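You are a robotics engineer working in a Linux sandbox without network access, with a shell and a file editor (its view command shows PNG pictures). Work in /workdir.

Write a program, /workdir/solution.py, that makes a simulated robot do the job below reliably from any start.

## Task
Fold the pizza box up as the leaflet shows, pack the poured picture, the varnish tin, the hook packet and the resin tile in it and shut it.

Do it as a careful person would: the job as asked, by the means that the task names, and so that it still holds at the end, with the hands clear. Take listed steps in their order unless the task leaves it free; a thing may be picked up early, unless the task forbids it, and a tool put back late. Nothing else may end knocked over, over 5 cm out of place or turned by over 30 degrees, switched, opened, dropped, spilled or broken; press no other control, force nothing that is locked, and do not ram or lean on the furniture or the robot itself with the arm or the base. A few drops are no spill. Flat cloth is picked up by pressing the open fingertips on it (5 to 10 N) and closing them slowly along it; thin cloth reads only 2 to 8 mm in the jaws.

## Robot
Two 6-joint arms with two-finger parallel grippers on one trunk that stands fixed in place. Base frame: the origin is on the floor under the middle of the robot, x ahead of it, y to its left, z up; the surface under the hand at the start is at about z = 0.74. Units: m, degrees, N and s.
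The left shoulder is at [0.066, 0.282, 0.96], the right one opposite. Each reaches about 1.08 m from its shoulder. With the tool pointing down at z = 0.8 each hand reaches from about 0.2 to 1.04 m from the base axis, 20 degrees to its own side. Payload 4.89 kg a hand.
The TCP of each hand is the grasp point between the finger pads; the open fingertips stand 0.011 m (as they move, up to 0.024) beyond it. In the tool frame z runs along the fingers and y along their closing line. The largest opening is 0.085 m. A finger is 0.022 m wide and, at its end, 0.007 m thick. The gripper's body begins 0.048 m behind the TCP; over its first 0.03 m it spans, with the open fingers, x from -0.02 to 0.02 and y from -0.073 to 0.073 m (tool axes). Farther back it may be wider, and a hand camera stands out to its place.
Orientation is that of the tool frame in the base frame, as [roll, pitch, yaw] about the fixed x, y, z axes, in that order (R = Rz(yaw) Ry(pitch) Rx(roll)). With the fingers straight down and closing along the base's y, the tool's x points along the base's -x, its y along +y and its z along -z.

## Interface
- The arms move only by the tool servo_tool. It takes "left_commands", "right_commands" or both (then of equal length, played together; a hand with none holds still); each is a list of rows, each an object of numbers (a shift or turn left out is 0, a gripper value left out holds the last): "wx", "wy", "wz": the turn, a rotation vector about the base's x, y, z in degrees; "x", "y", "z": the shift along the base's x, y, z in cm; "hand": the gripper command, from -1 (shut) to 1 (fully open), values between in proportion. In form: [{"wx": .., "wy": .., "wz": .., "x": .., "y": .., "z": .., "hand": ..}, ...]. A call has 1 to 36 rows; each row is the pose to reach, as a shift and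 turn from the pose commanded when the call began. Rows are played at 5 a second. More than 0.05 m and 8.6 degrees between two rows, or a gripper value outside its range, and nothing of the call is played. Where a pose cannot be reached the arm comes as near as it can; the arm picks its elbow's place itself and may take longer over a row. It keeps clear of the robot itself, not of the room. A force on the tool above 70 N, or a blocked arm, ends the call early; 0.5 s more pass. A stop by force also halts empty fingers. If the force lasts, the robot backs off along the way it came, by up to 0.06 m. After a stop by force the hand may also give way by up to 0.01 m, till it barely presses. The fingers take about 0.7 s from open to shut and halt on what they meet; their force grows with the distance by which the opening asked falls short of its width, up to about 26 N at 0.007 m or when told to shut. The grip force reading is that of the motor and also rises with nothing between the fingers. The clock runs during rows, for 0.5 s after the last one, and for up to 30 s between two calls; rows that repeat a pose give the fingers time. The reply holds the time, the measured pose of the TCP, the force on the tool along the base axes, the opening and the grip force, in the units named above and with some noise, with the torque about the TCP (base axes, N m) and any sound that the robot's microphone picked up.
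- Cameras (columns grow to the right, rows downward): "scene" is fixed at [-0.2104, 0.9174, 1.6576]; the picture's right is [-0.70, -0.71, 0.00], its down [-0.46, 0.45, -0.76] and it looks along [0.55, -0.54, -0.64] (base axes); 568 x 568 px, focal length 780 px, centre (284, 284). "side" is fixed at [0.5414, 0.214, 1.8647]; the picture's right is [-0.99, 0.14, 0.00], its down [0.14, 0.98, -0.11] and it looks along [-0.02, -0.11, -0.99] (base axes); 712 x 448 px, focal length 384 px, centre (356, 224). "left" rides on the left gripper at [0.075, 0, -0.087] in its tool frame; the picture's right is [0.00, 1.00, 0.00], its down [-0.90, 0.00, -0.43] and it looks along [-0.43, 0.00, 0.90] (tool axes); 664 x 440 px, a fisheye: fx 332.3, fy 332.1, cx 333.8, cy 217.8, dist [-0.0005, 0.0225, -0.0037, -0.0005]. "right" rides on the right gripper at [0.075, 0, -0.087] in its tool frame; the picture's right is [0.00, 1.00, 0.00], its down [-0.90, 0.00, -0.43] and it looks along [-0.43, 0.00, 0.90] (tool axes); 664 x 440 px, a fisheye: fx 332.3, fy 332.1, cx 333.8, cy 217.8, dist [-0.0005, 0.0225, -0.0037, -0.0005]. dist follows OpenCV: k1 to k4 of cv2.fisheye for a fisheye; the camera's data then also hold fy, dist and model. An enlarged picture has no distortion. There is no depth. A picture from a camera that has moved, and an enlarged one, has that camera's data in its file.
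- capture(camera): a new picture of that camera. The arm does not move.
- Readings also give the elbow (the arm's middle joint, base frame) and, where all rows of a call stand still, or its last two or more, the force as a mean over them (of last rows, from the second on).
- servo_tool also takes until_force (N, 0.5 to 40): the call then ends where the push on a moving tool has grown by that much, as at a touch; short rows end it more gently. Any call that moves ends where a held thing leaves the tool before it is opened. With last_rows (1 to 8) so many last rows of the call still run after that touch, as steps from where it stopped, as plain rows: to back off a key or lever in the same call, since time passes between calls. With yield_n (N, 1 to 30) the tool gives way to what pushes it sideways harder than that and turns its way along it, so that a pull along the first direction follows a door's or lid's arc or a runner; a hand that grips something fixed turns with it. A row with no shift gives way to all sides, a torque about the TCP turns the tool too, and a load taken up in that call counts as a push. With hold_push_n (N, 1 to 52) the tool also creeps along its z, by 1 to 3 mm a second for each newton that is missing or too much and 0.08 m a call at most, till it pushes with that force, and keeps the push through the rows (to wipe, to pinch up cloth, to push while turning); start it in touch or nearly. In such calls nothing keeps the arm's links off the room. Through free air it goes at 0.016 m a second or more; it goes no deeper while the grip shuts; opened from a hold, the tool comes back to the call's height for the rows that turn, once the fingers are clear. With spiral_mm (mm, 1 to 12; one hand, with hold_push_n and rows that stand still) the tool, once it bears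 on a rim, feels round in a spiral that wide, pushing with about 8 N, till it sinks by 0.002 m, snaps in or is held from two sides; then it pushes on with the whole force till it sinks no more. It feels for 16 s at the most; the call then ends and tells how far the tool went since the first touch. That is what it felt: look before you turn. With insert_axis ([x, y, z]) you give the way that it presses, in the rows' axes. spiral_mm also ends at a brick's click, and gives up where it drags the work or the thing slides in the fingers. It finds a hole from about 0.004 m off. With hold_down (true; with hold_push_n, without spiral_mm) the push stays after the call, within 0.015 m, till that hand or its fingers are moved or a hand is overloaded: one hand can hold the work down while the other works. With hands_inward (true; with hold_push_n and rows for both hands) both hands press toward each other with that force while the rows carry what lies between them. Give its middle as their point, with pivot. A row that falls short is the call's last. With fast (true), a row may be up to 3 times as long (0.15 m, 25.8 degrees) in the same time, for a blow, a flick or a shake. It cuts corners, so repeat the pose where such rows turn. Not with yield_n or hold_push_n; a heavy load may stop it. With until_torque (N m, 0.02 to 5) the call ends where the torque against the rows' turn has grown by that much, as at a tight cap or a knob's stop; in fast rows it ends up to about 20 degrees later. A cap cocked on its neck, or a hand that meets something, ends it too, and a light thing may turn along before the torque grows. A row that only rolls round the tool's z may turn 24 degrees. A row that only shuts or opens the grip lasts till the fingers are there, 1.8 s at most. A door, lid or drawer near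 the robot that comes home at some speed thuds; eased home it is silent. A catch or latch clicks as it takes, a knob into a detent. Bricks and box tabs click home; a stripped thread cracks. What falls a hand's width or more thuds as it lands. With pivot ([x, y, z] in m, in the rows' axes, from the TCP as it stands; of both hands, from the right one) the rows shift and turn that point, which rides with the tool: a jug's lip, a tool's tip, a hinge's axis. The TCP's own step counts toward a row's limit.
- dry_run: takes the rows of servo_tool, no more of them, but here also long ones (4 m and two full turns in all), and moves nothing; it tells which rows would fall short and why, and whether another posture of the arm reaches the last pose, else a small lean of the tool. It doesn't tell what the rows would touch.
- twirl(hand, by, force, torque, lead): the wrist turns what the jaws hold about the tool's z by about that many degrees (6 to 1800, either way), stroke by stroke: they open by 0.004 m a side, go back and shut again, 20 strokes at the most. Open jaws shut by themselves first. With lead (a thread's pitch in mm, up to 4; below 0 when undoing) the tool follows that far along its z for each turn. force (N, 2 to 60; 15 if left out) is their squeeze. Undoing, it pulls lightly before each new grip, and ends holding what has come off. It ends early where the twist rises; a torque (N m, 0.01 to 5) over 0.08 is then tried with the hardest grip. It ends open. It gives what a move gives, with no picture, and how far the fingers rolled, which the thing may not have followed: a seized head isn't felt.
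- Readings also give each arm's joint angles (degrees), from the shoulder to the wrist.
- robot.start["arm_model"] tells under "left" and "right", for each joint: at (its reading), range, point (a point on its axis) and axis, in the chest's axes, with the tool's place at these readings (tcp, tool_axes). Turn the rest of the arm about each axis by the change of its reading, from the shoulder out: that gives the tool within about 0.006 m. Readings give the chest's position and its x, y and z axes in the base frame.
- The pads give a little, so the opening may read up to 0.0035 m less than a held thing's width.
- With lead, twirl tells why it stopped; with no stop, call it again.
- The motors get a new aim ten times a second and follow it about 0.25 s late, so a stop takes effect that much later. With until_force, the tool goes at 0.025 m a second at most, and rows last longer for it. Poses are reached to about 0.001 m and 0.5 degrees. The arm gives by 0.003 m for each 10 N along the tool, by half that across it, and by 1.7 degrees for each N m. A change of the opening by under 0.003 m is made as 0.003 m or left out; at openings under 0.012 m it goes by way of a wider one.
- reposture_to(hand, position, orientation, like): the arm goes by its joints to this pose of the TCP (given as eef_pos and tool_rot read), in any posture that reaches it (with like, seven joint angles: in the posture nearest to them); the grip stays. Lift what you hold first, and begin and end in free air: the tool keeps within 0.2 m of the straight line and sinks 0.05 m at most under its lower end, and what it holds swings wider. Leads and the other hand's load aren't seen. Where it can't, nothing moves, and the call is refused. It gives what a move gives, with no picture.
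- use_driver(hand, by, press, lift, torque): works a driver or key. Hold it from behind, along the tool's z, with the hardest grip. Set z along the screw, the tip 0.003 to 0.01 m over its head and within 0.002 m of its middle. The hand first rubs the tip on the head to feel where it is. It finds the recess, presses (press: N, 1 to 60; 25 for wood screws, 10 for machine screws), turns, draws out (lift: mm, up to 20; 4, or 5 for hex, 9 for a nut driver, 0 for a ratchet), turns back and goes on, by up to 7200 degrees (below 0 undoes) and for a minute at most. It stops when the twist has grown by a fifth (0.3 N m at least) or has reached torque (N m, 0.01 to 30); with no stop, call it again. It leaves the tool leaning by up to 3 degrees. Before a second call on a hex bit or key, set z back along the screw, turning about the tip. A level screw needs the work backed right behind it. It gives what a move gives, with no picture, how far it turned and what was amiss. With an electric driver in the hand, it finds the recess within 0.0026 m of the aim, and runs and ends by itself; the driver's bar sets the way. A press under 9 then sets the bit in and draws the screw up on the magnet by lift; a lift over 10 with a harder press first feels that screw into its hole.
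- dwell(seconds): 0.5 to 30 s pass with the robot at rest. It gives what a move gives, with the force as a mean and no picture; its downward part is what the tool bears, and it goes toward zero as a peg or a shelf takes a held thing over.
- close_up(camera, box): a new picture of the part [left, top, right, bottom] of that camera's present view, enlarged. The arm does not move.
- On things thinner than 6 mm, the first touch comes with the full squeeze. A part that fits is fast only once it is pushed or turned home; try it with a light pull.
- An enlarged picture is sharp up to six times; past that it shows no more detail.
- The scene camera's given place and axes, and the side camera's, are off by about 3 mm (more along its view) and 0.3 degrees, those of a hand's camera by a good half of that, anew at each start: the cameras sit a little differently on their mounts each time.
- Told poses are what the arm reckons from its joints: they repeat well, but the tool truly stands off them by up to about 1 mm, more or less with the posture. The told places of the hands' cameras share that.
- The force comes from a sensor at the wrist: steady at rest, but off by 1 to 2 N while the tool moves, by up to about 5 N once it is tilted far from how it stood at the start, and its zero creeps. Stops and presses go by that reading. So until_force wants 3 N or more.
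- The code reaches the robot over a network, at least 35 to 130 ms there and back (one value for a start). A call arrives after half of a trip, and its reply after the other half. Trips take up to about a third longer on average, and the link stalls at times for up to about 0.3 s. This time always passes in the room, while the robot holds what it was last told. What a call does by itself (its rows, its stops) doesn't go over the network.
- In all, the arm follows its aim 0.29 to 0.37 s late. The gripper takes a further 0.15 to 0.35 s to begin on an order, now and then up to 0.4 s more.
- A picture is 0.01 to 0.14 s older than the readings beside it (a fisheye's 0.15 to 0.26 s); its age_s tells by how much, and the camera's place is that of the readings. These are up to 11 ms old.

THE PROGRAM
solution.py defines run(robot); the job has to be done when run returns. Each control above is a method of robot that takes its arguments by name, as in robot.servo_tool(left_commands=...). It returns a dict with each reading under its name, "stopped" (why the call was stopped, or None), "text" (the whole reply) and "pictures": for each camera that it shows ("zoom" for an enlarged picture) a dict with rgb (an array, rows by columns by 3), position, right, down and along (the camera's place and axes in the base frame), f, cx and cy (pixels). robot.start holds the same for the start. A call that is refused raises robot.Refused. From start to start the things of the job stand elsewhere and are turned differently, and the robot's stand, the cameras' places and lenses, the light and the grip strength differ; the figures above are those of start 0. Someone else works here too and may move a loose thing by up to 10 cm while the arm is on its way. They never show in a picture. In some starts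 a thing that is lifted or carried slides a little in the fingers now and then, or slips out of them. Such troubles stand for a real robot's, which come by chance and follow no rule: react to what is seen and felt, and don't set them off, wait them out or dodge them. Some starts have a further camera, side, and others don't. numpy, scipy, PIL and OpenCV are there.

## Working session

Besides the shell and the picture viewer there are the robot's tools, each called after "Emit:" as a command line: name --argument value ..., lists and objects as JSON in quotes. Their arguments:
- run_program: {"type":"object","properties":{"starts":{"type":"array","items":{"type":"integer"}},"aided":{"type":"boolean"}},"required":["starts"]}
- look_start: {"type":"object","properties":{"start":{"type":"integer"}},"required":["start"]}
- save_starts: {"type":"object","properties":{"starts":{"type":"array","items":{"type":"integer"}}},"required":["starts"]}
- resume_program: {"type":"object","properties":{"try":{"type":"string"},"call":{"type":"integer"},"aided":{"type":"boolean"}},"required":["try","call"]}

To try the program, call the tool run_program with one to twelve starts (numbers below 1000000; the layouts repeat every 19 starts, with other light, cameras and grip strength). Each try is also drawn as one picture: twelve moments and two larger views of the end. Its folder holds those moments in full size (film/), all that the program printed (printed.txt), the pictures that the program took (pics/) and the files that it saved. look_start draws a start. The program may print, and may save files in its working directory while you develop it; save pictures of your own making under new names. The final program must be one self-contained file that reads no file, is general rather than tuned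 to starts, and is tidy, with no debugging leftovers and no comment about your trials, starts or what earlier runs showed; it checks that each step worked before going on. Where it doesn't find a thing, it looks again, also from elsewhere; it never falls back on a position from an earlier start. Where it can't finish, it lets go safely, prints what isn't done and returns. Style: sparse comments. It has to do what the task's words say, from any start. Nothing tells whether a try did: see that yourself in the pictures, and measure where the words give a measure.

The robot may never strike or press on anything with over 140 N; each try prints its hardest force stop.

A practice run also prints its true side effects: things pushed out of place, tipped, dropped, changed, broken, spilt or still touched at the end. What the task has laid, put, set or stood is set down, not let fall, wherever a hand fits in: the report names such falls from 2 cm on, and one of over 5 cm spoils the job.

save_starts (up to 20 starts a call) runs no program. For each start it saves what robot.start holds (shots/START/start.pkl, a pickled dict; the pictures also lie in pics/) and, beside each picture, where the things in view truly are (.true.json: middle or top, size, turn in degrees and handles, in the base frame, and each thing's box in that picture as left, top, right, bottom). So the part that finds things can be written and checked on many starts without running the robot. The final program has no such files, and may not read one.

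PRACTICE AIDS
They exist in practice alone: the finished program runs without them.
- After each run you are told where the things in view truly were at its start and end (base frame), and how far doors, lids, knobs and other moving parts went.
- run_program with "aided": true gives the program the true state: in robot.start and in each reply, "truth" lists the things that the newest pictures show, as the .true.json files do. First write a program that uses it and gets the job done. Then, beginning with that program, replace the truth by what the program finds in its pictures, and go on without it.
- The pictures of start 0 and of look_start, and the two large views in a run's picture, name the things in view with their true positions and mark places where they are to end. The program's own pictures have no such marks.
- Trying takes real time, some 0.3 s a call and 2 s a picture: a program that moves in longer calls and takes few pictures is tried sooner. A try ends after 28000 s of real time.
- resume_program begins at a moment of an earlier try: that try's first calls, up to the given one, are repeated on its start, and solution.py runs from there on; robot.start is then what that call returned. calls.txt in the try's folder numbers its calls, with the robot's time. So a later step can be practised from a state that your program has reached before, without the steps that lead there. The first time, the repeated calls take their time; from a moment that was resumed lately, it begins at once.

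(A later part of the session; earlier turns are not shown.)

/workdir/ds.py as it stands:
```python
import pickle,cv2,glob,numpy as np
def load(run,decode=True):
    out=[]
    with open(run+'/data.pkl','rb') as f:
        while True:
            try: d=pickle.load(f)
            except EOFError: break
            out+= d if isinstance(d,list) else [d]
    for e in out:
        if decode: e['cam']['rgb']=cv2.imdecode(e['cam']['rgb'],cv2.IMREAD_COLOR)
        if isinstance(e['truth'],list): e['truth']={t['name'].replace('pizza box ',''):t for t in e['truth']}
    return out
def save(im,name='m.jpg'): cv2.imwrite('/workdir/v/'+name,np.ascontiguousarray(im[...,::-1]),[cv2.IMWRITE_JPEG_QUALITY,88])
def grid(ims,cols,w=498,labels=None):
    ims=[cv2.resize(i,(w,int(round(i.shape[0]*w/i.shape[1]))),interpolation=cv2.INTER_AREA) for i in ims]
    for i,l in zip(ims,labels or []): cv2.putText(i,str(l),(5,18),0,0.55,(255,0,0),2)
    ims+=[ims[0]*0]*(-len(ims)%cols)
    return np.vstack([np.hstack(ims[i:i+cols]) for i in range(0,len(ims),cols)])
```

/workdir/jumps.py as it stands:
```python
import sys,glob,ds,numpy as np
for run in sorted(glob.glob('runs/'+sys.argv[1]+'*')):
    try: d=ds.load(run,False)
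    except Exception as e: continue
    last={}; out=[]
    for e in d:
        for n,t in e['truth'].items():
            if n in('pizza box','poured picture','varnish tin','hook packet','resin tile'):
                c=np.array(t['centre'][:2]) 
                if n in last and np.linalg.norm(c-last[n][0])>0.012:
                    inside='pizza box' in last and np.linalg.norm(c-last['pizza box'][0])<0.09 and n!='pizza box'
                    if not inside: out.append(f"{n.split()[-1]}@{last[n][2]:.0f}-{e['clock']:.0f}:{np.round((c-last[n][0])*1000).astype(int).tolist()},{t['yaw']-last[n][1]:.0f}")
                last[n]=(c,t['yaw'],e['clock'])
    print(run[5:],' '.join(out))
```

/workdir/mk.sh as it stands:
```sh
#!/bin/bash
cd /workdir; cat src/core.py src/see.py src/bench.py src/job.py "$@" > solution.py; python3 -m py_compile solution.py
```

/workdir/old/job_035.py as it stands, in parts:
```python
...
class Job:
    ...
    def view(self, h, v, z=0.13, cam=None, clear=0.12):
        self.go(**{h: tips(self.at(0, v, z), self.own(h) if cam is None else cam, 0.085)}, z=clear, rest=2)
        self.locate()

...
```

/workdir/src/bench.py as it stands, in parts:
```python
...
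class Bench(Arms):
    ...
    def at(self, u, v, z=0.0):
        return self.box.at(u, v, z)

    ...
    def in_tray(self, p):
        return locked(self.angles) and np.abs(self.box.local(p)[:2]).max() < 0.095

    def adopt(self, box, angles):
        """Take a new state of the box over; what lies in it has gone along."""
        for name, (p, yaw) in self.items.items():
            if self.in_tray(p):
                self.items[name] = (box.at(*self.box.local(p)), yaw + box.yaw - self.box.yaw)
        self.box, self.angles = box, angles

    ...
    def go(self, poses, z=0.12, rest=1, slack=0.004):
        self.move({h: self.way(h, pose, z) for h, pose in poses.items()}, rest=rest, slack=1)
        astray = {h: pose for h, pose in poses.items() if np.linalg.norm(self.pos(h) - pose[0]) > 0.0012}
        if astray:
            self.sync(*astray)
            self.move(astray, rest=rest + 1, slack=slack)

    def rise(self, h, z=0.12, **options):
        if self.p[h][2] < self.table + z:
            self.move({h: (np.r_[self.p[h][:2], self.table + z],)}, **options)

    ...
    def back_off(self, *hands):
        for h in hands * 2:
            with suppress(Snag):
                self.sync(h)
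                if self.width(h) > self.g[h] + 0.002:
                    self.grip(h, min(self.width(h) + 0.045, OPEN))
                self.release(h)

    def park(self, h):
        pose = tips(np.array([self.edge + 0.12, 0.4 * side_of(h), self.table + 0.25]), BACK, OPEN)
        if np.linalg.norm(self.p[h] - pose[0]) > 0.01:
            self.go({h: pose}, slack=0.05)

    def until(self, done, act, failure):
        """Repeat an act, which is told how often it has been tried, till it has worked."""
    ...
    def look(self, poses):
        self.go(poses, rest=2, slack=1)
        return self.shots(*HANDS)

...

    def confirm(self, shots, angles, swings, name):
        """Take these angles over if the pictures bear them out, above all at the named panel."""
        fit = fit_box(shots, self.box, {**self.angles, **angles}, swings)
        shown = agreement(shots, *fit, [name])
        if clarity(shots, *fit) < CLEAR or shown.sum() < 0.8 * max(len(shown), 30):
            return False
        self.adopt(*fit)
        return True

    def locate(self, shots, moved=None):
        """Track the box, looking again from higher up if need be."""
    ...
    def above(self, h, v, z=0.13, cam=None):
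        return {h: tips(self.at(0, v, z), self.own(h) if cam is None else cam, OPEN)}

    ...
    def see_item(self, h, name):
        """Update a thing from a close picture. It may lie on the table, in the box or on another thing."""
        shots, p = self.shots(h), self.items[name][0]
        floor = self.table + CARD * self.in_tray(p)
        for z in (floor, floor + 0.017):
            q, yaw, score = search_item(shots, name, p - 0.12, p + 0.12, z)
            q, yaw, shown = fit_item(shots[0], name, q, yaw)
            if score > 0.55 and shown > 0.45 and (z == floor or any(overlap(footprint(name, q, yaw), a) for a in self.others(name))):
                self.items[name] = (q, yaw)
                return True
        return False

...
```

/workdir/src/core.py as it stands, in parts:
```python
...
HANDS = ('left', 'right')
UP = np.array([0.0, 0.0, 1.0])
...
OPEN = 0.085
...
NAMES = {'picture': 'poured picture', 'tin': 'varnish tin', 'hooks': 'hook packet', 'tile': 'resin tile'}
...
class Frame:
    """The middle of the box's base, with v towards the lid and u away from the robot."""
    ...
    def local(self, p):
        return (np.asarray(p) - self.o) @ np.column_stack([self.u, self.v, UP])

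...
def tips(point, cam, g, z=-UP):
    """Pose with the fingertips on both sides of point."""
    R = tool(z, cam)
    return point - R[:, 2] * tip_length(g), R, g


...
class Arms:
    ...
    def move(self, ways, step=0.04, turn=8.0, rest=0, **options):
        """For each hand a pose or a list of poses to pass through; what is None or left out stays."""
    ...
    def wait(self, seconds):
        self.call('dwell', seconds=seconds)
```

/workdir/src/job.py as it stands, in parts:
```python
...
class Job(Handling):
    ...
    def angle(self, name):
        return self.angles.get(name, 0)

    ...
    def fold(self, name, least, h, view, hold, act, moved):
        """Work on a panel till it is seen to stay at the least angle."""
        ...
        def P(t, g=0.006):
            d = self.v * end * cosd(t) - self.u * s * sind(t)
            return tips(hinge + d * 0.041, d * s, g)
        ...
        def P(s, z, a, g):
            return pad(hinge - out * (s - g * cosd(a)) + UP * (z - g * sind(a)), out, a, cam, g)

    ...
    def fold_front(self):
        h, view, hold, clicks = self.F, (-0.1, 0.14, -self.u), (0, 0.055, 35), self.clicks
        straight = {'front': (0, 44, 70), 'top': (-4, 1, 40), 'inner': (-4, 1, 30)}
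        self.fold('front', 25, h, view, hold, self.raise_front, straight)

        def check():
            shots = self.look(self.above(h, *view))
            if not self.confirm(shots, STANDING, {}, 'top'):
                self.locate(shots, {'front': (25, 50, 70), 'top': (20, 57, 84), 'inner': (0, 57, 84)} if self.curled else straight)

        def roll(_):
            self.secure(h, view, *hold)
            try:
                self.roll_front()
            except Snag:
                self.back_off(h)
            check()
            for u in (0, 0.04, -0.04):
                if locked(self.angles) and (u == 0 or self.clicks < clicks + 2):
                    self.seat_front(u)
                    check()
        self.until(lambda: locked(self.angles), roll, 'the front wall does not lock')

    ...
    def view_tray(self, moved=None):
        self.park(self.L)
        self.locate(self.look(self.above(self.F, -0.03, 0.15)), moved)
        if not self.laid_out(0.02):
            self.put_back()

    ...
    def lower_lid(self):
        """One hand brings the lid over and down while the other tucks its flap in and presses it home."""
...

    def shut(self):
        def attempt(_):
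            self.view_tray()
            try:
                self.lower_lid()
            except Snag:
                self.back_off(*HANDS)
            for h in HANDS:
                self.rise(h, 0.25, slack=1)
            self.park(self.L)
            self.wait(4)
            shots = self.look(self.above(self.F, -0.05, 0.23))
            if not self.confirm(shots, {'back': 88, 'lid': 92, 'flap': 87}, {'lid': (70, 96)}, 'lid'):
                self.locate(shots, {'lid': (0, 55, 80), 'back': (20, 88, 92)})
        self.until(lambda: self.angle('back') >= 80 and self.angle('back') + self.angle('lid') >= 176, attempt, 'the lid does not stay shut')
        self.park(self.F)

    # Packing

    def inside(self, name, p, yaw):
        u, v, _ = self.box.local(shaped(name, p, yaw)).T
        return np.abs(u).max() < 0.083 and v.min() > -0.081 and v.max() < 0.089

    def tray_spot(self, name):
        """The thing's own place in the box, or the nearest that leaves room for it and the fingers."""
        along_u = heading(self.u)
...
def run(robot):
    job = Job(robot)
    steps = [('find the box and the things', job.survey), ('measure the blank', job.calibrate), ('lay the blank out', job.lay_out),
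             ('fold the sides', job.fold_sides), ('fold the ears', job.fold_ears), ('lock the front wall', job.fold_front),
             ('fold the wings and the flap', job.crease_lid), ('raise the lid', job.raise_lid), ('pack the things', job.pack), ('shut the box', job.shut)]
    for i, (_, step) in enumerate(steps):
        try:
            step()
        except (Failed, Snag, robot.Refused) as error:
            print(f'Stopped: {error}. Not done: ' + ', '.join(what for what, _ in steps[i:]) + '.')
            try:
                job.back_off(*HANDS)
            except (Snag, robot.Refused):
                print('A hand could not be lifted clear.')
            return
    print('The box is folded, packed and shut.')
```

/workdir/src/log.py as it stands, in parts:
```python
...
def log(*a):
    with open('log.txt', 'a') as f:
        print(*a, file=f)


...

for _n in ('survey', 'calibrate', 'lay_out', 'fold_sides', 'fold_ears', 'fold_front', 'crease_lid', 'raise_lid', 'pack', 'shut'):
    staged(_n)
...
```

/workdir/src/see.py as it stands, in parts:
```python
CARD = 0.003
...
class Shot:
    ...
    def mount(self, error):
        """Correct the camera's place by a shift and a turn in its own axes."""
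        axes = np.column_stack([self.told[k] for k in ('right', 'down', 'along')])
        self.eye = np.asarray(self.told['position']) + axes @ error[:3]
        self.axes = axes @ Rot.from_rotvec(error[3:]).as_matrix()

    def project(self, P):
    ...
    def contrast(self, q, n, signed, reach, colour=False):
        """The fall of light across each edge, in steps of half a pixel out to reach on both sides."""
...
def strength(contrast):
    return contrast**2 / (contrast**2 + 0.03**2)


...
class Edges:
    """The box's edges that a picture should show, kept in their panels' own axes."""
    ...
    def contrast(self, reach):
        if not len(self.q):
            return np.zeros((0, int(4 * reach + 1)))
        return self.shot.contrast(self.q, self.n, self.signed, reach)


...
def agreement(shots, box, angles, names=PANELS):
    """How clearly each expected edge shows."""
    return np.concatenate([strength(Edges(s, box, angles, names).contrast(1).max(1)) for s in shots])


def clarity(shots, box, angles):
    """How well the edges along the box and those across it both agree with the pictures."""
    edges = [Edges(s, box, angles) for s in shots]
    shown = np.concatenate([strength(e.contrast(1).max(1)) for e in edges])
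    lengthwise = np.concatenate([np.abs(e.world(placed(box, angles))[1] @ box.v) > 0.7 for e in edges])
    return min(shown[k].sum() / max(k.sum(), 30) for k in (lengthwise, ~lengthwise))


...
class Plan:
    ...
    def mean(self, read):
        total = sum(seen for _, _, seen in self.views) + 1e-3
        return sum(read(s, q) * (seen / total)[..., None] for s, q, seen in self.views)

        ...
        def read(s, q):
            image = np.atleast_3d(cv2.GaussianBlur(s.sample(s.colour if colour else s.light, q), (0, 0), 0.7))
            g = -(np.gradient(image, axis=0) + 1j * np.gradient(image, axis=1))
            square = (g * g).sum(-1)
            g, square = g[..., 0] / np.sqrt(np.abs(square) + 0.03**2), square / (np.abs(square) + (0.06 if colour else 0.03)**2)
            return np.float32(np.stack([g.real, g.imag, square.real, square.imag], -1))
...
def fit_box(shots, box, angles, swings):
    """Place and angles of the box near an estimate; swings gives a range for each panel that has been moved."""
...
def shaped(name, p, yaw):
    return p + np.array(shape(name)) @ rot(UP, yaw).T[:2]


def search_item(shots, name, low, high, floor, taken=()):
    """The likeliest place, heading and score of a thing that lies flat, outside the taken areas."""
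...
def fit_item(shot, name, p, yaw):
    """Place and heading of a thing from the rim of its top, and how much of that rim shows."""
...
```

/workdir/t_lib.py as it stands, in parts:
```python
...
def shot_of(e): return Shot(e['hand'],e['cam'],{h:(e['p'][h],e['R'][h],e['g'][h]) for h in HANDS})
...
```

```bash
cd /workdir && cat > t_conf3.py <<'EOF'
from t_lib import *
import os,pickle
STANDING = dict.fromkeys(['front', 'top', 'inner', ('side', -1), ('side', 1), ('ear', -1, -1), ('ear', 1, -1)], 90)
out=pickle.load(open('conf.pkl','rb'))
def S(e):
    e=dict(e,cam=dict(e['cam'],rgb=cv2.imdecode(e['cam']['rgb'],cv2.IMREAD_COLOR)))
    s=shot_of(e); s.mount(e['mount']); return s
for run,a,b,T in out:
    shots=[S(a),S(b)]; box=Frame(*a['box'])
    if 'shut' in a['tag']:
        fit=fit_box(shots,box,{**a['angles'],'back':88,'lid':92,'flap':87},{'lid':(70,96)}); g=agreement(shots,*fit,['lid'])
        print(run[5:],'LID %.0f+%.0f'%(T.get('back',-1),T.get('lid',-1)),'c%.2f a%.2f n%d est %.0f+%.0f'%(clarity(shots,*fit),g.sum()/max(len(g),30),len(g),fit[1]['back'],fit[1]['lid']))
        continue
    fit=fit_box(shots,box,{**a['angles'],**STANDING},{})
    E=[Edges(s,*fit,['top']) for s in shots]
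    g=np.concatenate([strength(e.contrast(1).max(1)) for e in E]); g2=np.concatenate([strength(e.contrast(2.5).max(1)) for e in E]); loc=np.concatenate([e.local[:,0,1] for e in E])
    o,i=g[loc>-0.1445],g[loc<-0.152]
    print(run[5:],'%.0f/%.0f/%.0f'%(T.get('front',0),T.get('top',0),T.get('inner',0)),'c%.2f a%.2f out%.2f in%.2f wide%.2f n%d'%(clarity(shots,*fit),g.sum()/max(len(g),30),o.mean(),i.mean(),g2.mean(),len(g)))
EOF
python3 t_conf3.py 2>&1 | grep -v Warn
```

```text
039_start20 42/3/18 c0.68 a0.56 out0.83 in0.30 wide0.72 n66
039_start20 89/83/96 c0.86 a0.97 out0.96 in0.99 wide0.97 n66
039_start20 89/92/88 c0.86 a0.97 out0.96 in0.99 wide0.97 n66
039_start20 LID -1+93 c0.82 a0.98 n159 est 86+94
039_start22 29/4/35 c0.70 a0.49 out0.55 in0.42 wide0.62 n66
039_start22 52/27/80 c0.55 a0.10 out0.13 in0.04 wide0.12 n66
039_start22 52/45/76 c0.55 a0.09 out0.04 in0.09 wide0.11 n66
039_start22 52/39/64 c0.52 a0.10 out0.12 in0.05 wide0.12 n66
039_start22 52/45/76 c0.54 a0.10 out0.06 in0.10 wide0.12 n66
039_start40 30/5/34 c0.69 a0.58 out0.88 in0.28 wide0.71 n66
039_start40 52/27/80 c0.49 a0.02 out0.00 in0.00 wide0.02 n66
039_start40 52/44/78 c0.47 a0.03 out0.00 in0.00 wide0.03 n66
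039_start40 52/45/76 c0.44 a0.04 out0.01 in0.01 wide0.04 n66
039_start40 52/39/58 c0.48 a0.02 out0.00 in0.00 wide0.11 n66
039_start47 42/5/12 c0.68 a0.58 out0.91 in0.23 wide0.63 n66
039_start47 90/76/103 c0.79 a0.97 out0.96 in0.99 wide0.97 n66
039_start47 89/87/92 c0.78 a0.97 out0.96 in0.98 wide0.97 n66
039_start47 LID -1+93 c0.82 a0.99 n205 est 87+93
039_start51 44/1/1 c0.69 a0.60 out0.92 in0.28 wide0.71 n66
039_start51 90/81/98 c0.74 a0.98 out0.97 in0.99 wide0.98 n66
039_start51 89/92/87 c0.74 a0.98 out0.97 in0.99 wide0.98 n66
039_start51 LID -1+93 c0.83 a0.99 n185 est 87+94
043_start40 44/1/1 c0.72 a0.61 out0.91 in0.30 wide0.72 n66
043_start40 90/78/101 c0.85 a0.97 out0.96 in0.99 wide0.97 n66
043_start40 89/92/87 c0.86 a0.97 out0.96 in0.99 wide0.97 n66
045_start40 41/57/57 c0.65 a0.37 out0.00 in0.74 wide0.45 n66
045_start40 41/57/57 c0.64 a0.36 out0.01 in0.71 wide0.47 n66
045_start40 41/57/57 c0.58 a0.34 out0.00 in0.67 wide0.46 n66
045_start40 41/57/57 c0.62 a0.36 out0.00 in0.70 wide0.47 n66
046_start40 90/78/102 c0.86 a0.97 out0.95 in0.99 wide0.97 n66
046_start40 89/88/91 c0.85 a0.97 out0.96 in0.99 wide0.97 n66
047_start19 44/1/1 c0.63 a0.57 out0.59 in0.54 wide0.69 n66
047_start19 90/80/99 c0.88 a0.98 out0.98 in0.99 wide0.98 n66
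047_start19 89/95/84 c0.88 a0.98 out0.97 in0.99 wide0.98 n66
047_start19 LID -1+93 c0.80 a0.99 n159 est 87+94
047_start21 44/1/1 c0.66 a0.57 out0.64 in0.49 wide0.72 n66
047_start21 90/80/99 c0.82 a0.98 out0.96 in0.99 wide0.98 n66
047_start21 89/90/89 c0.85 a0.98 out0.96 in0.99 wide0.98 n66
047_start21 LID -1+93 c0.80 a0.99 n211 est 87+94
047_start22 44/1/1 c0.71 a0.54 out0.63 in0.45 wide0.63 n66
047_start22 90/82/97 c0.78 a0.77 out0.98 in0.54 wide0.80 n66
047_start22 89/83/96 c0.78 a0.78 out0.98 in0.57 wide0.80 n66
047_start22 89/84/95 c0.80 a0.79 out0.98 in0.58 wide0.81 n66
047_start22 89/85/94 c0.80 a0.80 out0.98 in0.60 wide0.82 n66
047_start24 44/1/1 c0.75 a0.57 out0.85 in0.31 wide0.74 n66
047_start24 90/79/100 c0.70 a0.98 out0.98 in0.99 wide0.98 n66
047_start24 89/88/91 c0.70 a0.98 out0.97 in0.99 wide0.98 n66
047_start24 LID -1+93 c0.80 a0.99 n165 est 87+94
047_start26 44/1/1 c0.69 a0.60 out0.92 in0.27 wide0.71 n66
047_start26 90/82/97 c0.87 a0.98 out0.97 in0.99 wide0.98 n66
047_start26 89/89/90 c0.87 a0.98 out0.97 in0.99 wide0.98 n66
047_start26 LID -1+93 c0.82 a0.99 n218 est 86+94
047_start27 44/1/1 c0.74 a0.61 out0.95 in0.27 wide0.67 n66
047_start27 90/77/102 c0.80 a0.99 out0.98 in0.99 wide0.99 n66
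047_start27 89/88/91 c0.83 a0.98 out0.97 in0.99 wide0.98 n66
047_start27 LID -1+93 c0.82 a0.99 n177 est 86+94
047_start29 44/1/1 c0.70 a0.60 out0.67 in0.52 wide0.71 n66
047_start29 90/78/101 c0.90 a0.98 out0.98 in0.99 wide0.98 n66
047_start29 89/88/91 c0.88 a0.98 out0.97 in0.99 wide0.98 n66
047_start29 LID -1+93 c0.79 a0.99 n226 est 86+94
047_start33 44/1/1 c0.71 a0.57 out0.63 in0.50 wide0.73 n66
047_start33 90/81/98 c0.91 a0.98 out0.97 in0.99 wide0.98 n66
047_start33 89/94/85 c0.91 a0.98 out0.96 in0.99 wide0.98 n66
047_start33 LID -1+93 c0.83 a0.99 n203 est 86+94
047_start35 44/1/1 c0.64 a0.55 out0.72 in0.37 wide0.70 n66
047_start35 90/78/101 c0.88 a0.98 out0.97 in0.99 wide0.98 n66
047_start35 89/91/88 c0.87 a0.98 out0.97 in0.99 wide0.98 n66
047_start35 LID -1+93 c0.84 a0.99 n198 est 86+94
047_start36 44/1/1 c0.70 a0.57 out0.66 in0.48 wide0.71 n66
047_start36 90/80/99 c0.90 a0.99 out0.98 in0.99 wide0.99 n66
047_start36 89/94/85 c0.90 a0.98 out0.98 in0.99 wide0.98 n66
047_start36 LID -1+93 c0.80 a0.99 n210 est 86+94
047_start37 44/1/1 c0.72 a0.56 out0.89 in0.22 wide0.65 n66
047_start37 90/79/100 c0.85 a0.97 out0.96 in0.98 wide0.97 n66
047_start37 89/92/87 c0.83 a0.97 out0.96 in0.98 wide0.97 n66
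047_start37 LID -1+92 c0.78 a0.98 n163 est 87+93
047_start48 44/1/1 c0.65 a0.59 out0.92 in0.26 wide0.72 n66
047_start48 90/79/100 c0.85 a0.98 out0.97 in0.99 wide0.98 n66
047_start48 89/95/84 c0.84 a0.98 out0.97 in0.99 wide0.98 n66
047_start48 LID -1+93 c0.84 a0.99 n223 est 86+94
```

```bash
cd /workdir
for s in 33 36 37 24; do echo "## $s"; W=150 ./L $s pack XXX 047 | grep -E "see_item|find|SNAG|confirm|set_down" ; done | cut -c1-120 | awk '{print}' | head -150
```

```text
## 33
    see_item ok picture [127 -453 0] y111 err[-1 -1] tilt0
    see_item ok picture [127 -453 0] y111 err[-1 -1] tilt0
571 set_down<put_in F[-0 51 97]f[-0 0 -2]w50 box[1.9 -1.6]y-0 
576 set_down<put_in F[0 51 32]f[-1 0 1]w50 
577 grip<set_down F[0 51 32]f[-1 0 0]w57 
579 rise<set_down F[0 51 70]f[-1 0 -2]w57 
    see_item ok picture [0 52 3] y90 err[-1 -2] tilt0
    see_item ok tin [357 -394 0] y90 err[-1 1] tilt0
    see_item ok tin [359 -393 0] y90 err[1 -0] tilt0
608 set_down<put_in F[-52 -24 100]f[-0 0 -1]w46 
614 set_down<put_in F[-52 -24 28]f[-0 1 -1]w46 
615 grip<set_down F[-52 -24 28]f[-0 1 -1]w53 
616 rise<set_down F[-53 -24 70]f[0 1 -1]w53 
    see_item ok tin [-53 -23 3] y90 err[-2 -2] tilt0
    see_item ok hooks [30 468 0] y-0 err[-1 -0] tilt0
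    see_item ok hooks [30 468 0] y-0 err[-1 0] tilt0
653 set_down<put_in L[0 -19 99]f[0 -0 -0]w59 box[0.3 0.1]y-1 
659 set_down<put_in L[1 -19 25]f[-0 0 2]w59 
660 grip<set_down L[1 -19 25]f[-0 0 1]w68 
662 rise<set_down L[1 -19 70]f[-0 0 0]w68 
    see_item ok hooks [2 -19 3] y-0 err[-1 0] tilt0
    see_item ok tile [356 278 0] y160 err[-1 -0] tilt0
    see_item ok tile [355 279 0] y159 err[-2 -2] tilt0
693 set_down<put_in L[53 -24 100]f[-0 0 -0]w42 
699 set_down<put_in L[53 -24 29]f[-0 0 1]w42 
700 grip<set_down L[53 -24 29]f[-1 0 0]w49 
702 rise<set_down L[53 -24 70]f[-0 0 -0]w49 
    see_item ok tile [54 -25 3] y89 err[-1 1] tilt0
    confirm ok c0.83 moved[1 -2]y0.1 box[1.3 0.7]y-1 back=86 lid=94/93 flap=87/87 inner=90/84
## 36
    see_item ok picture [149 -317 0] y105 err[-1 -1] tilt0
    see_item ok picture [149 -317 0] y105 err[-1 -1] tilt0
538 set_down<put_in F[-0 51 97]f[-1 -1 -1]w50 box[0.5 -1.8]y-0 
544 set_down<put_in F[0 52 27]f[-1 -1 1]w50 
546 grip<set_down F[0 52 27]f[-0 -1 -0]w57 
547 rise<set_down F[-0 52 70]f[-1 -1 -1]w57 
    see_item ok picture [0 52 3] y90 err[-0 -1] tilt0
    see_item ok tin [13 -324 0] y90 err[-1 0] tilt0
    see_item ok tin [15 -324 0] y90 err[1 0] tilt0
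572 set_down<put_in F[-52 -24 100]f[-0 -1 -0]w46 
578 set_down<put_in F[-52 -24 28]f[0 -1 0]w46 
580 grip<set_down F[-52 -24 28]f[-0 -1 0]w53 
581 rise<set_down F[-52 -24 70]f[-0 -1 -0]w53 
    see_item ok tin [-54 -22 3] y89 err[-2 -2] tilt0
    see_item ok hooks [133 490 0] y-100 err[-0 0] tilt0
    see_item ok hooks [133 490 0] y-100 err[-0 1] tilt0
622 set_down<put_in L[1 -19 100]f[1 0 0]w58 
628 set_down<put_in L[1 -20 25]f[0 -0 1]w58 
629 grip<set_down L[1 -20 25]f[-0 0 0]w67 
630 rise<set_down L[1 -19 70]f[-0 -0 -0]w67 
    see_item ok hooks [1 -19 3] y0 err[-1 -0] tilt0
    see_item ok tile [273 404 0] y134 err[0 -1] tilt0
    see_item ok tile [273 405 0] y134 err[0 -1] tilt0
663 set_down<put_in L[53 -24 100]f[0 0 0]w42 
669 set_down<put_in L[54 -24 29]f[-1 0 1]w42 
670 grip<set_down L[53 -24 29]f[-1 0 0]w49 
672 rise<set_down L[53 -24 70]f[0 -0 1]w49 
    see_item ok tile [55 -25 3] y90 err[-0 1] tilt0
    confirm ok c0.80 moved[1 -2]y-0.2 box[1.0 0.9]y-0 back=86 lid=94/93 flap=87/87 inner=90/85
## 37
    see_item ok picture [213 -299 0] y90 err[-1 1] tilt0
    see_item ok picture [213 -298 0] y89 err[-2 1] tilt0
571 set_down<put_in F[-0 51 97]f[-0 0 -1]w50 box[1.1 -2.4]y-0 
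577 set_down<put_in F[-0 51 28]f[-0 0 1]w50 
579 grip<set_down F[-0 51 28]f[-0 1 0]w57 
580 rise<set_down F[-0 51 70]f[-0 0 -1]w57 
    see_item ok picture [1 52 3] y90 err[-1 -1] tilt0
    see_item ok tin [1 -408 0] y90 err[-2 -2] tilt0
    see_item ok tin [0 -410 0] y90 err[-3 0] tilt0
607 set_down<put_in F[-52 -24 99]f[-1 1 0]w46 
612 set_down<put_in F[-52 -24 28]f[-0 0 -0]w46 
614 grip<set_down F[-52 -24 28]f[-0 -0 -0]w54 
615 rise<set_down F[-52 -24 70]f[-0 0 -0]w54 
    see_item ok tin [-52 -24 3] y90 err[-2 0] tilt0
    see_item ok hooks [237 433 0] y-48 err[0 -1] tilt0
    see_item ok hooks [237 433 0] y-48 err[0 -1] tilt0
    !!SNAG carry<put_in ('stopped in row 16 (right hand): the held thing left the tool; the commanded pose is now the me
    see_item ok hooks [185 146 0] y-89 err[-0 0] tilt0
    see_item ok hooks [185 147 0] y-89 err[-0 -0] tilt0
    see_item ok hooks [185 148 0] y-89 err[-0 -1] tilt0
684 set_down<put_in L[1 -18 100]f[0 0 0]w59 
690 set_down<put_in L[1 -19 25]f[1 0 1]w59 
692 grip<set_down L[1 -19 25]f[1 0 0]w67 
693 rise<set_down L[1 -19 70]f[0 0 0]w67 
    see_item ok hooks [1 -18 3] y-180 err[-1 0] tilt0
    see_item ok tile [162 511 0] y96 err[-1 0] tilt0
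    see_item ok tile [161 512 0] y96 err[-1 -1] tilt0
728 set_down<put_in L[54 -24 99]f[0 -0 -0]w42 
734 set_down<put_in L[53 -24 33]f[1 0 1]w42 
735 grip<set_down L[53 -24 33]f[1 -0 0]w49 
736 rise<set_down L[53 -24 70]f[1 0 -0]w49 
    see_item ok tile [54 -24 3] y90 err[-1 1] tilt0
    confirm ok c0.78 moved[1 -1]y0.1 box[1.2 0.7]y-0 back=87 lid=93/92 flap=87/87
## 24
    see_item ok picture [231 -441 0] y90 err[-0 -0] tilt0
    see_item ok picture [231 -441 0] y90 err[-1 0] tilt0
    !!SNAG carry<put_in ('stopped in row 15 (left hand): the held thing left the tool; the commanded pose is now the mea
    see_item ok picture [116 -260 0] y90 err[-0 0] tilt0
    see_item ok picture [117 -260 0] y90 err[0 0] tilt0
    see_item ok picture [116 -260 0] y90 err[0 1] tilt0
597 set_down<put_in F[-0 51 97]f[0 -0 -0]w50 box[-1.5 0.2]y0 
603 set_down<put_in F[1 51 27]f[-0 0 2]w50 
604 grip<set_down F[1 51 27]f[-0 1 1]w57 
606 rise<set_down F[-0 51 70]f[-0 0 0]w57 
    see_item ok picture [1 50 3] y90 err[-0 1] tilt0
    see_item ok tin [142 -339 0] y90 err[1 1] tilt0
    see_item ok tin [142 -340 0] y90 err[1 1] tilt0
632 set_down<put_in F[-52 -23 99]f[0 0 -0]w46 
638 set_down<put_in F[-53 -24 28]f[0 0 1]w46 
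639 grip<set_down F[-53 -24 28]f[0 0 1]w53 
641 rise<set_down F[-53 -24 70]f[-0 1 0]w53 
    see_item ok tin [-54 -24 3] y90 err[-1 -0] tilt0
    see_item ok hooks [104 588 0] y68 err[-1 0] tilt0
    see_item ok hooks [104 588 0] y68 err[-0 0] tilt0
    !!SNAG carry<put_in ('stopped in row 18 (right hand): the held thing left the tool; the commanded pose is now the me
    see_item ok hooks [185 248 0] y93 err[-0 1] tilt0
    see_item ok hooks [185 250 0] y92 err[-1 -1] tilt0
    see_item ok hooks [187 269 0] y-88 err[1 -20] tilt0
    see_item ok hooks [186 250 0] y92 err[-0 -1] tilt0
    see_item ok hooks [186 269 0] y-88 err[0 -20] tilt0
    see_item ok hooks [186 250 0] y92 err[0 -1] tilt0
    see_item ok hooks [186 270 0] y-87 err[0 -20] tilt0
    see_item ok hooks [186 250 0] y92 err[0 -1] tilt0
    see_item ok hooks [186 250 0] y92 err[-0 -1] tilt0
    see_item ok hooks [185 250 0] y92 err[-1 -1] tilt0
752 set_down<put_in L[1 -19 100]f[-0 0 -0]w59 box[-0.7 3.0]y-0 
758 set_down<put_in L[1 -19 25]f[0 -0 1]w59 
759 grip<set_down L[1 -19 25]f[0 0 1]w68 
761 rise<set_down L[1 -19 70]f[0 -0 -0]w68 
    see_item ok hooks [0 -19 3] y0 err[-0 0] tilt0
    see_item ok tile [142 504 0] y137 err[-3 1] tilt0
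    see_item ok tile [143 505 0] y137 err[-2 1] tilt0
    !!SNAG carry<put_in ('stopped in row 9 (right hand): the held thing left the tool; the commanded pose is now the mea
    see_item ok tile [152 507 0] y154 err[-1 1] tilt0
    see_item ok tile [152 504 0] y154 err[-2 1] tilt0
    see_item ok tile [152 505 0] y156 err[-2 0] tilt0
826 set_down<put_in L[53 -24 99]f[0 0 -0]w42 
832 set_down<put_in L[53 -24 29]f[-0 -0 1]w42 
833 grip<set_down L[53 -24 29]f[-0 -0 0]w49 
835 rise<set_down L[53 -24 70]f[-0 -0 -0]w49 
    see_item ok tile [55 -25 3] y91 err[-0 1] tilt0
    confirm ok c0.80 moved[0 -1]y-0.1 box[0.7 1.7]y0 back=87 lid=94/93 flap=87/87
```

```bash
cd /workdir && cat > t_h24.py <<'EOF'
from t_lib import *
D=load('runs/047_start24')
ev=[e for e in D if 668<e['clock']<745 and 'see_item' in e['tag']]
ims=[]
for e in ev[:6]:
    s=shot_of(e); s.mount(e['mount'])
    p=e['items']['hooks'][0]
    q,yaw,score=search_item([s],'hooks',p-.12,p+.12,.74)
    q2,yaw2,shown=fit_item(s,'hooks',q,yaw)
    t=e['truth']['hook packet']
    print(e['clock'],np.round((q2-t['centre'])[:2]*1000),round(yaw2),t['yaw'],round(score,2),round(shown,2), np.round(e['p']['right'],3))
    im=s.rgb.copy()
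    c=s.project(shaped('hooks',q2+UP*.018,yaw2))
    cv2.polylines(im,[np.int32(c)],True,(255,0,0),1)
    ims.append(im)
save(grid(ims,3,w=498),'h24.jpg')
EOF
python3 t_h24.py
```

```text
671.1 [-0.  1.] 2 2.0 0.73 0.92 [ 0.635 -0.037  0.86 ]
690.3 [-1. -1.] 2 2.0 1.04 0.98 [ 0.634 -0.13   0.86 ]
693.4 [  1. -20.] 182 2.0 0.72 0.68 [ 0.635 -0.131  0.791]
696.6 [-0. -1.] 2 2.0 0.72 0.87 [ 0.636 -0.15   0.791]
699.8 [  0. -19.] 180 2.0 0.73 0.53 [ 0.635 -0.131  0.791]
703.0 [ 0. -1.] 2 2.0 0.72 0.85 [ 0.635 -0.151  0.791]
```

View /workdir/v/h24.jpg

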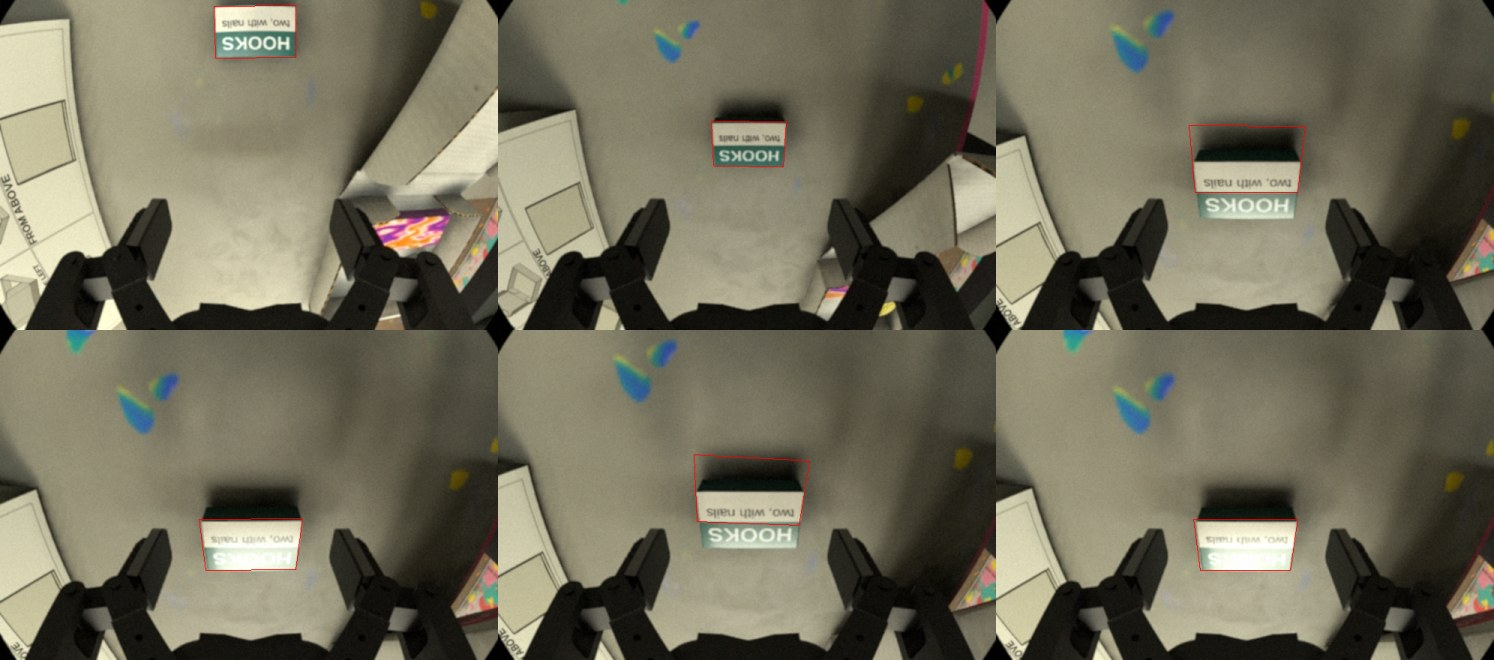

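```bash
cd /workdir && cat > t_si.py <<'EOF'
from t_lib import *
import os
from multiprocessing import Pool
def one(run):
    D=load(run); out=[]
    for e in D:
        if 'see_item' not in e['tag']: continue
        s=shot_of(e); s.mount(e['mount']); box=Frame(*e['box'])
        tcp=e['p'][e['hand']]
        name=min(e['items'],key=lambda n:np.linalg.norm((e['items'][n][0]-tcp)[:2]))
        t=e['truth'].get(NAMES[name])
        if not t: continue
        p,was=e['items'][name]
        z=box.o[2]+CARD*(e['angles'].get('inner')==90 and np.abs(box.local(p)[:2]).max()<.095)
        q,yaw,score=search_item([s],name,p-.12,p+.12,z)
        a=fit_item(s,name,q,yaw); b=fit_item(s,name,np.r_[p[:2],z],was)
        err=lambda f:np.linalg.norm((f[0]-t['centre'])[:2])*1000
        out.append((run[5:],e['clock'],name,score,a[2],err(a),b[2],err(b),np.linalg.norm((p-t['centre'])[:2])*1000))
    return out
if __name__=='__main__':
    R=[r for r in sorted(glob.glob('runs/039*')+glob.glob('runs/047*')) if os.path.exists(r+'/data.pkl')]
    with Pool(4) as P: O=sum(P.map(one,R),[])
    print(len(O))
    for o in O:
        if o[3]<.65 or o[4]<.6 or o[5]>3.5 or (o[7]>3.5 and o[6]>.4) or o[8]>25:
            print(o[0],o[1],o[2],'score %.2f search %.2f/%.0f prior %.2f/%.0f off %.0f'%o[3:])
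EOF
nproc; python3 t_si.py; python3 jumps.py 047 | head -40
```

```text
2
277
039_start20 46.7 picture score 0.94 search 0.57/1 prior 0.72/1 off 1
039_start20 78.2 tile score 0.86 search 0.60/1 prior 0.60/1 off 1
039_start20 683.2 picture score 0.95 search 0.58/1 prior 0.69/1 off 2
039_start20 746.1 tin score 1.21 search 0.53/1 prior 0.51/1 off 1
039_start20 800.2 tile score 0.90 search 0.51/1 prior 0.66/1 off 1
039_start22 48.2 picture score 0.94 search 0.59/2 prior 0.59/2 off 2
039_start47 45.8 picture score 0.98 search 0.70/1 prior 0.41/8 off 8
039_start47 77.6 tin score 1.10 search 0.55/2 prior 0.63/2 off 2
039_start47 714.0 tile score 0.96 search 0.68/2 prior 0.66/4 off 5
039_start47 716.8 tile score 0.92 search 0.52/6 prior 0.62/3 off 2
039_start48 53.1 picture score 0.94 search 0.60/2 prior 0.61/2 off 1
039_start48 78.9 tin score 1.20 search 0.54/1 prior 0.68/3 off 2
039_start48 81.7 tin score 1.13 search 0.58/1 prior 0.61/1 off 1
039_start51 50.1 picture score 0.93 search 0.60/2 prior 0.43/9 off 10
039_start51 77.3 picture score 0.97 search 0.60/1 prior 0.68/1 off 1
039_start51 120.4 tin score 1.04 search 0.55/2 prior 0.55/2 off 2
039_start51 771.8 tile score 0.88 search 0.57/1 prior 0.60/1 off 1
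047_start19 48.8 tile score 0.93 search 0.58/2 prior 0.72/0 off 1
047_start19 549.8 picture score 0.97 search 0.65/1 prior 0.19/40 off 40
047_start19 594.9 tin score 1.08 search 0.55/2 prior 0.55/2 off 2
047_start19 675.3 tile score 1.01 search 0.56/3 prior 0.68/1 off 1
047_start21 619.3 tin score 1.06 search 0.53/1 prior 0.50/1 off 1
047_start22 45.6 picture score 0.96 search 0.82/2 prior 0.57/10 off 9
047_start22 48.6 picture score 0.74 search 0.78/2 prior 0.22/58 off 58
047_start24 46.5 picture score 0.97 search 0.68/0 prior 0.51/11 off 11
047_start24 568.0 picture score 0.93 search 0.73/0 prior 0.33/55 off 55
047_start24 671.1 hooks score 0.73 search 0.92/1 prior 0.10/92 off 93
047_start24 693.4 hooks score 0.72 search 0.67/20 prior 0.91/1 off 1
047_start24 696.6 hooks score 0.72 search 0.90/1 prior 0.63/21 off 20
047_start24 699.8 hooks score 0.74 search 0.63/20 prior 0.89/1 off 1
047_start24 703.0 hooks score 0.72 search 0.90/1 prior 0.46/20 off 20
047_start24 706.2 hooks score 0.72 search 0.69/20 prior 0.85/1 off 1
047_start24 709.5 hooks score 0.72 search 0.88/1 prior 0.54/21 off 20
047_start26 505.4 picture score 1.00 search 0.58/2 prior 0.58/2 off 3
047_start27 50.4 tin score 1.16 search 0.55/1 prior 0.58/0 off 1
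047_start27 687.0 tile score 0.91 search 0.47/4 prior 0.60/3 off 2
047_start33 672.8 tile score 0.88 search 0.50/3 prior 0.52/2 off 1
047_start35 520.4 picture score 0.94 search 0.60/1 prior 0.68/2 off 2
047_start35 523.5 picture score 0.92 search 0.60/1 prior 0.60/1 off 1
047_start35 612.1 hooks score 1.00 search 0.80/1 prior 0.46/5 off 5
047_start35 673.7 tile score 0.92 search 0.55/2 prior 0.62/1 off 1
047_start37 551.8 picture score 0.97 search 0.59/1 prior 0.65/2 off 1
047_start37 647.5 hooks score 0.70 search 0.95/1 prior 0.07/96 off 95
047_start37 702.1 tile score 0.96 search 0.57/1 prior 0.64/2 off 4
047_start37 704.8 tile score 0.90 search 0.53/2 prior 0.58/2 off 1
047_start48 53.9 picture score 0.71 search 0.47/9 prior 0.16/53 off 54
047_start48 57.2 picture score 0.91 search 0.70/1 prior 0.50/8 off 9
047_start48 87.9 tin score 1.18 search 0.54/1 prior 0.63/2 off 2
047_start48 112.3 tin score 1.16 search 0.56/2 prior 0.56/2 off 2
047_start48 603.2 picture score 0.93 search 0.58/1 prior 0.68/2 off 2
047_start19 tile@49-69:[25, -66],9 box@72-86:[-85, -42],-353 picture@539-550:[-19, -54],1
047_start21 packet@58-81:[-4, -123],71 box@85-99:[-107, -81],360
047_start22 picture@46-49:[-22, 53],0 packet@82-104:[59, -116],65 tin@113-134:[181, 198],15 box@138-154:[-118, -14],21
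047_start24 picture@50-73:[-9, 195],-11 box@78-92:[-126, 6],-354 picture@555-568:[-116, -181],0 packet@655-671:[82, 340],24
047_start26 box@38-54:[-129, 7],-350
047_start27 tin@50-72:[188, 41],0 box@76-92:[-185, 4],352
047_start29 picture@53-75:[-5, 50],30 tin@81-102:[-3, 44],0 box@106-120:[-74, 52],349
047_start33 packet@50-72:[7, -37],33 box@77-93:[-178, 23],10
047_start35 box@39-56:[-127, 5],-358 packet@598-612:[-122, -1],82
047_start36 box@39-53:[-52, 2],-359
047_start37 box@43-61:[-156, 6],-344 picture@71-93:[7, 12],-24 packet@632-648:[-52, 286],-41
047_start48 picture@51-54:[-23, 51],-7 tin@91-112:[-4, 44],0 box@116-131:[-79, 52],349
```

```bash
cd /workdir && cp -r src old/src_ctx7 && python3 - <<'EOF'
import re
def sub(path,a,b):
    s=open(path).read(); assert s.count(a)==1,(path,a,s.count(a)); open(path,'w').write(s.replace(a,b))
sub('src/bench.py','''        shots, p = self.shots(h), self.items[name][0]
        floor = self.table + CARD * self.in_tray(p)
        for z in (floor, floor + 0.017):
            q, yaw, score = search_item(shots, name, p - 0.12, p + 0.12, z)
            q, yaw, shown = fit_item(shots[0], name, q, yaw)
            if score > 0.55 and shown > 0.45 and''','''        shots, (p, was) = self.shots(h), self.items[name]
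        floor = self.table + CARD * self.in_tray(p)
        for z in (floor, floor + 0.017):
            q, yaw, score = search_item(shots, name, p - 0.12, p + 0.12, z)
            fits = fit_item(shots[0], name, q, yaw), fit_item(shots[0], name, np.r_[p[:2], z], was)
            q, yaw, shown = max(fits, key=lambda fit: fit[2])
            if score > 0.55 and shown > 0.42 and''')
sub('src/bench.py','''    def confirm(self, shots, angles, swings, name):''','''    def confirm(self, shots, angles, swings, name, least=0.75):''')
sub('src/bench.py','shown.sum() < 0.8 * max(len(shown), 30)','shown.sum() < least * max(len(shown), 30)')
sub('src/job.py','''            shots = self.look(self.above(h, *view))
            if not self.confirm(shots, STANDING, {}, 'top'):
                self.locate(shots, {'front': (25, 50, 70), 'top': (20, 57, 84), 'inner': (0, 57, 84)} if self.curled else straight)
''','''            for v in (-0.1, -0.15):
                shots = self.look(self.above(h, v, *view[1:]))
                if self.confirm(shots, STANDING, {}, 'top', 0.45 if tabs_home() else 0.75):
                    return
            self.locate(shots, curled if self.curled else straight)
''')
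sub('src/job.py','''        self.fold('front', 25, h, view, hold, self.raise_front, straight)
''','''        curled = {'front': (25, 50, 70), 'top': (20, 57, 84), 'inner': (0, 57, 84)}
        tabs_home = lambda: self.clicks >= clicks + 2
        self.fold('front', 25, h, view, hold, self.raise_front, straight)
''')
sub('src/job.py','(u == 0 or self.clicks < clicks + 2)','(u == 0 or not tabs_home())')
s=open('src/job.py').read()
a=s.index('    def shut(self):'); b=s.index('    # Packing')
s=s[:a]+'''    def is_shut(self):
        return self.angle('back') >= 80 and self.angle('back') + self.angle('lid') >= 176

    def view_lid(self):
        for h in HANDS:
            self.rise(h, 0.25, slack=1)
        self.park(self.L)
        self.wait(4)
        for v in (-0.05, -0.12):
            shots = self.look(self.above(self.F, v, 0.23))
            if self.confirm(shots, {'back': 88, 'lid': 92, 'flap': 87}, {'lid': (70, 96)}, 'lid'):
                return
        self.locate(shots, {'lid': (0, 55, 80), 'back': (20, 88, 92)})

    def shut(self):
        def attempt(_):
            self.view_tray()
            try:
                self.lower_lid()
            except Snag:
                self.back_off(*HANDS)
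            self.view_lid()
        self.until(self.is_shut, attempt, 'the lid does not stay shut')

    def slide_on(self):
        """Push the shut box away from the edge till all of it stands on the table."""
        def attempt(_):
            self.shut()
            by = self.edge + 0.12 - self.box.o[0]
            P = lambda u: tips(self.at(-0.1055 + u, 0, 0.02), -self.u, OPEN)
            self.go({self.F: P(-0.015)}, z=0.09)
            self.move({self.F: [P(by), P(by - 0.015)]}, step=0.006)
            self.adopt(Frame(self.at(by, 0), self.box.yaw), self.angles)
            self.view_lid()
        self.until(lambda: self.is_shut() and self.box.o[0] > self.edge + 0.1, attempt, "the box stays at the table's edge")
        self.park(self.F)

'''+s[b:]
s=s.replace("('shut the box', job.shut)]","('shut the box', job.shut),\n             (\"slide it clear of the table's edge\", job.slide_on)]")
open('src/job.py','w').write(s)
sub('src/log.py',"'pack', 'shut'):","'pack', 'shut', 'slide_on'):")
EOF
./mk.sh src/log.py && cat src/resume.py src/x.py mounts.py && grep -n "" runs/047_start24/calls.txt | sed -n '1,3p;$p' && W=150 ./L 24 shut XXX 047
```

```text
def resumed(robot, edge, mounts=None):
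    robot = Spy(robot)
    job = Job(robot)
    job.edge = edge
    T = {}
    for c in ('scene', 'left', 'right'):
        T.update(truth(robot.capture(camera=c)))
    b = T['pizza box']
    job.box = Frame([*b['centre'][:2], 0.74], b['yaw'] + 90)
    job.angles = {k: a for k, a in true_angles(T, job.box).items() if abs(a) > 1}
    for n, full in NAMES.items():
        if full in T:
            job.items[n] = (np.r_[T[full]['centre'][:2], 0.74], T[full]['yaw'])
    if mounts is not None:
        job.mounts = dict(zip(HANDS, np.array(mounts)))
    SEEN.update(job.angles)
    log('== survey')
    return job


def run(robot):
    self = resumed(robot, 0.579, [[-0.00114, -0.00066, -0.00132, 0.00195, -0.00173, -0.00215], [-0.00114, -0.00043, 0.00165, 0.00039, 0.00349, -0.0006]])
    self.wait(5)
    self.grip(self.F, 0.075)
    self.rise(self.F, step=0.015)
    self.wait(2)
    self.angles.update({"front": 50, "top": 50, "inner": 40, ("ear", 1, -1): 88}); self.curled = True
    try:
        self.fold_front()
    except Failed as e:
        print(e)
import sys,ds,numpy as np
d=ds.load('runs/'+sys.argv[1],False)
m={e['hand']:e['mount'] for e in d}
print([np.round(m[h],5).tolist() for h in ('left','right')])
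1:1 3.2 s servo_tool
2:2 3.3 s capture
3:3 3.5 s capture
404:404 915.6 s servo_tool
#### /workdir/runs/047_start24
== shut
842 go<park L[53 521 261]f[-0 -0 -0]w85 
847 go<look F[-1 -30 161]f[-0 0 0]w85 
    track ok c0.76 moved[-0 1]y0.2 box[-0.1 1.6]y0 
851 go<brace F[-1 -150 88]f[-2 2 0]w0 
852 brace<lower_lid F[-1 -103 88]f[-2 1 -0]w0 
855 brace<lower_lid F[-0 -106 74]f[-5 2 16]w0 
859 go<lower_lid L[-0 391 42]f[-1 1 0]w0 
863 lower_lid<shut L[-0 3 181]f[-0 2 1]w0 lid=45 
866 lower_lid<shut L[-0 70 78]f[-1 1 6]w85 lid=60 back=90 e-+=90 e++=90 
868 lower_lid<shut F[-1 -146 93]f[-1 1 -1]w0 
870 lower_lid<shut L[1 67 67]f[-1 4 12]w84 lid=73 box[0.9 -0.4]y0 
873 lower_lid<shut F[-1 -102 91]f[-1 -2 0]w0 L[1 66 71]f[-3 3 19]w85 flap=101 lid=70 
874 lower_lid<shut F[-1 -103 83]f[0 -1 0]w0 L[1 64 69]f[-3 3 19]w86 flap=103 lid=72 
876 lower_lid<shut F[-1 -103 78]f[-1 -1 0]w0 L[1 64 66]f[-2 5 16]w85 flap=105 lid=77 
878 lower_lid<shut F[-0 -103 76]f[-1 -2 0]w0 L[1 61 65]f[-3 3 19]w87 flap=107 lid=80 
880 lower_lid<shut F[-1 -75 123]f[-1 0 0]w0 lid=82 flap=95 
885 lower_lid<shut F[-1 -75 77]f[-0 0 1]w0 flap=91 lid=89 
888 lower_lid<shut L[-0 90 157]f[-0 -0 -1]w85 flap=87 lid=93 
894 wait<lower_lid  
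897 lower_lid<shut F[-1 -75 176]f[-1 0 -0]w0 back=87 
898 rise<shut F[-1 -75 250]f[-0 1 0]w0 
900 rise<shut L[-0 90 250]f[-1 -0 -1]w85 
904 go<park L[52 520 261]f[-0 -0 -0]w85 
909 wait<shut  
911 go<look F[-0 -50 241]f[-0 0 0]w85 
    confirm ok c0.80 moved[0 -1]y-0.1 box[0.7 1.7]y0 back=87 lid=94/93 flap=87/87
916 go<park F[50 -280 261]f[-0 1 0]w85 box[0.7 1.7]y0 
```

```bash
cd /workdir && for f in core see bench job; do awk -v f=$f 'length>130{print f":"NR": "length}' src/$f.py; done | wc -l; python3 -m pyflakes --version; python3 -m black --version; python3 -m autopep8 --version; python3 -m pycodestyle --version; python3 --version
```

```text
30
Python 3.13.15
python3.13: No module named pyflakes
python3.13: No module named black
python3.13: No module named autopep8
python3.13: No module named pycodestyle
```

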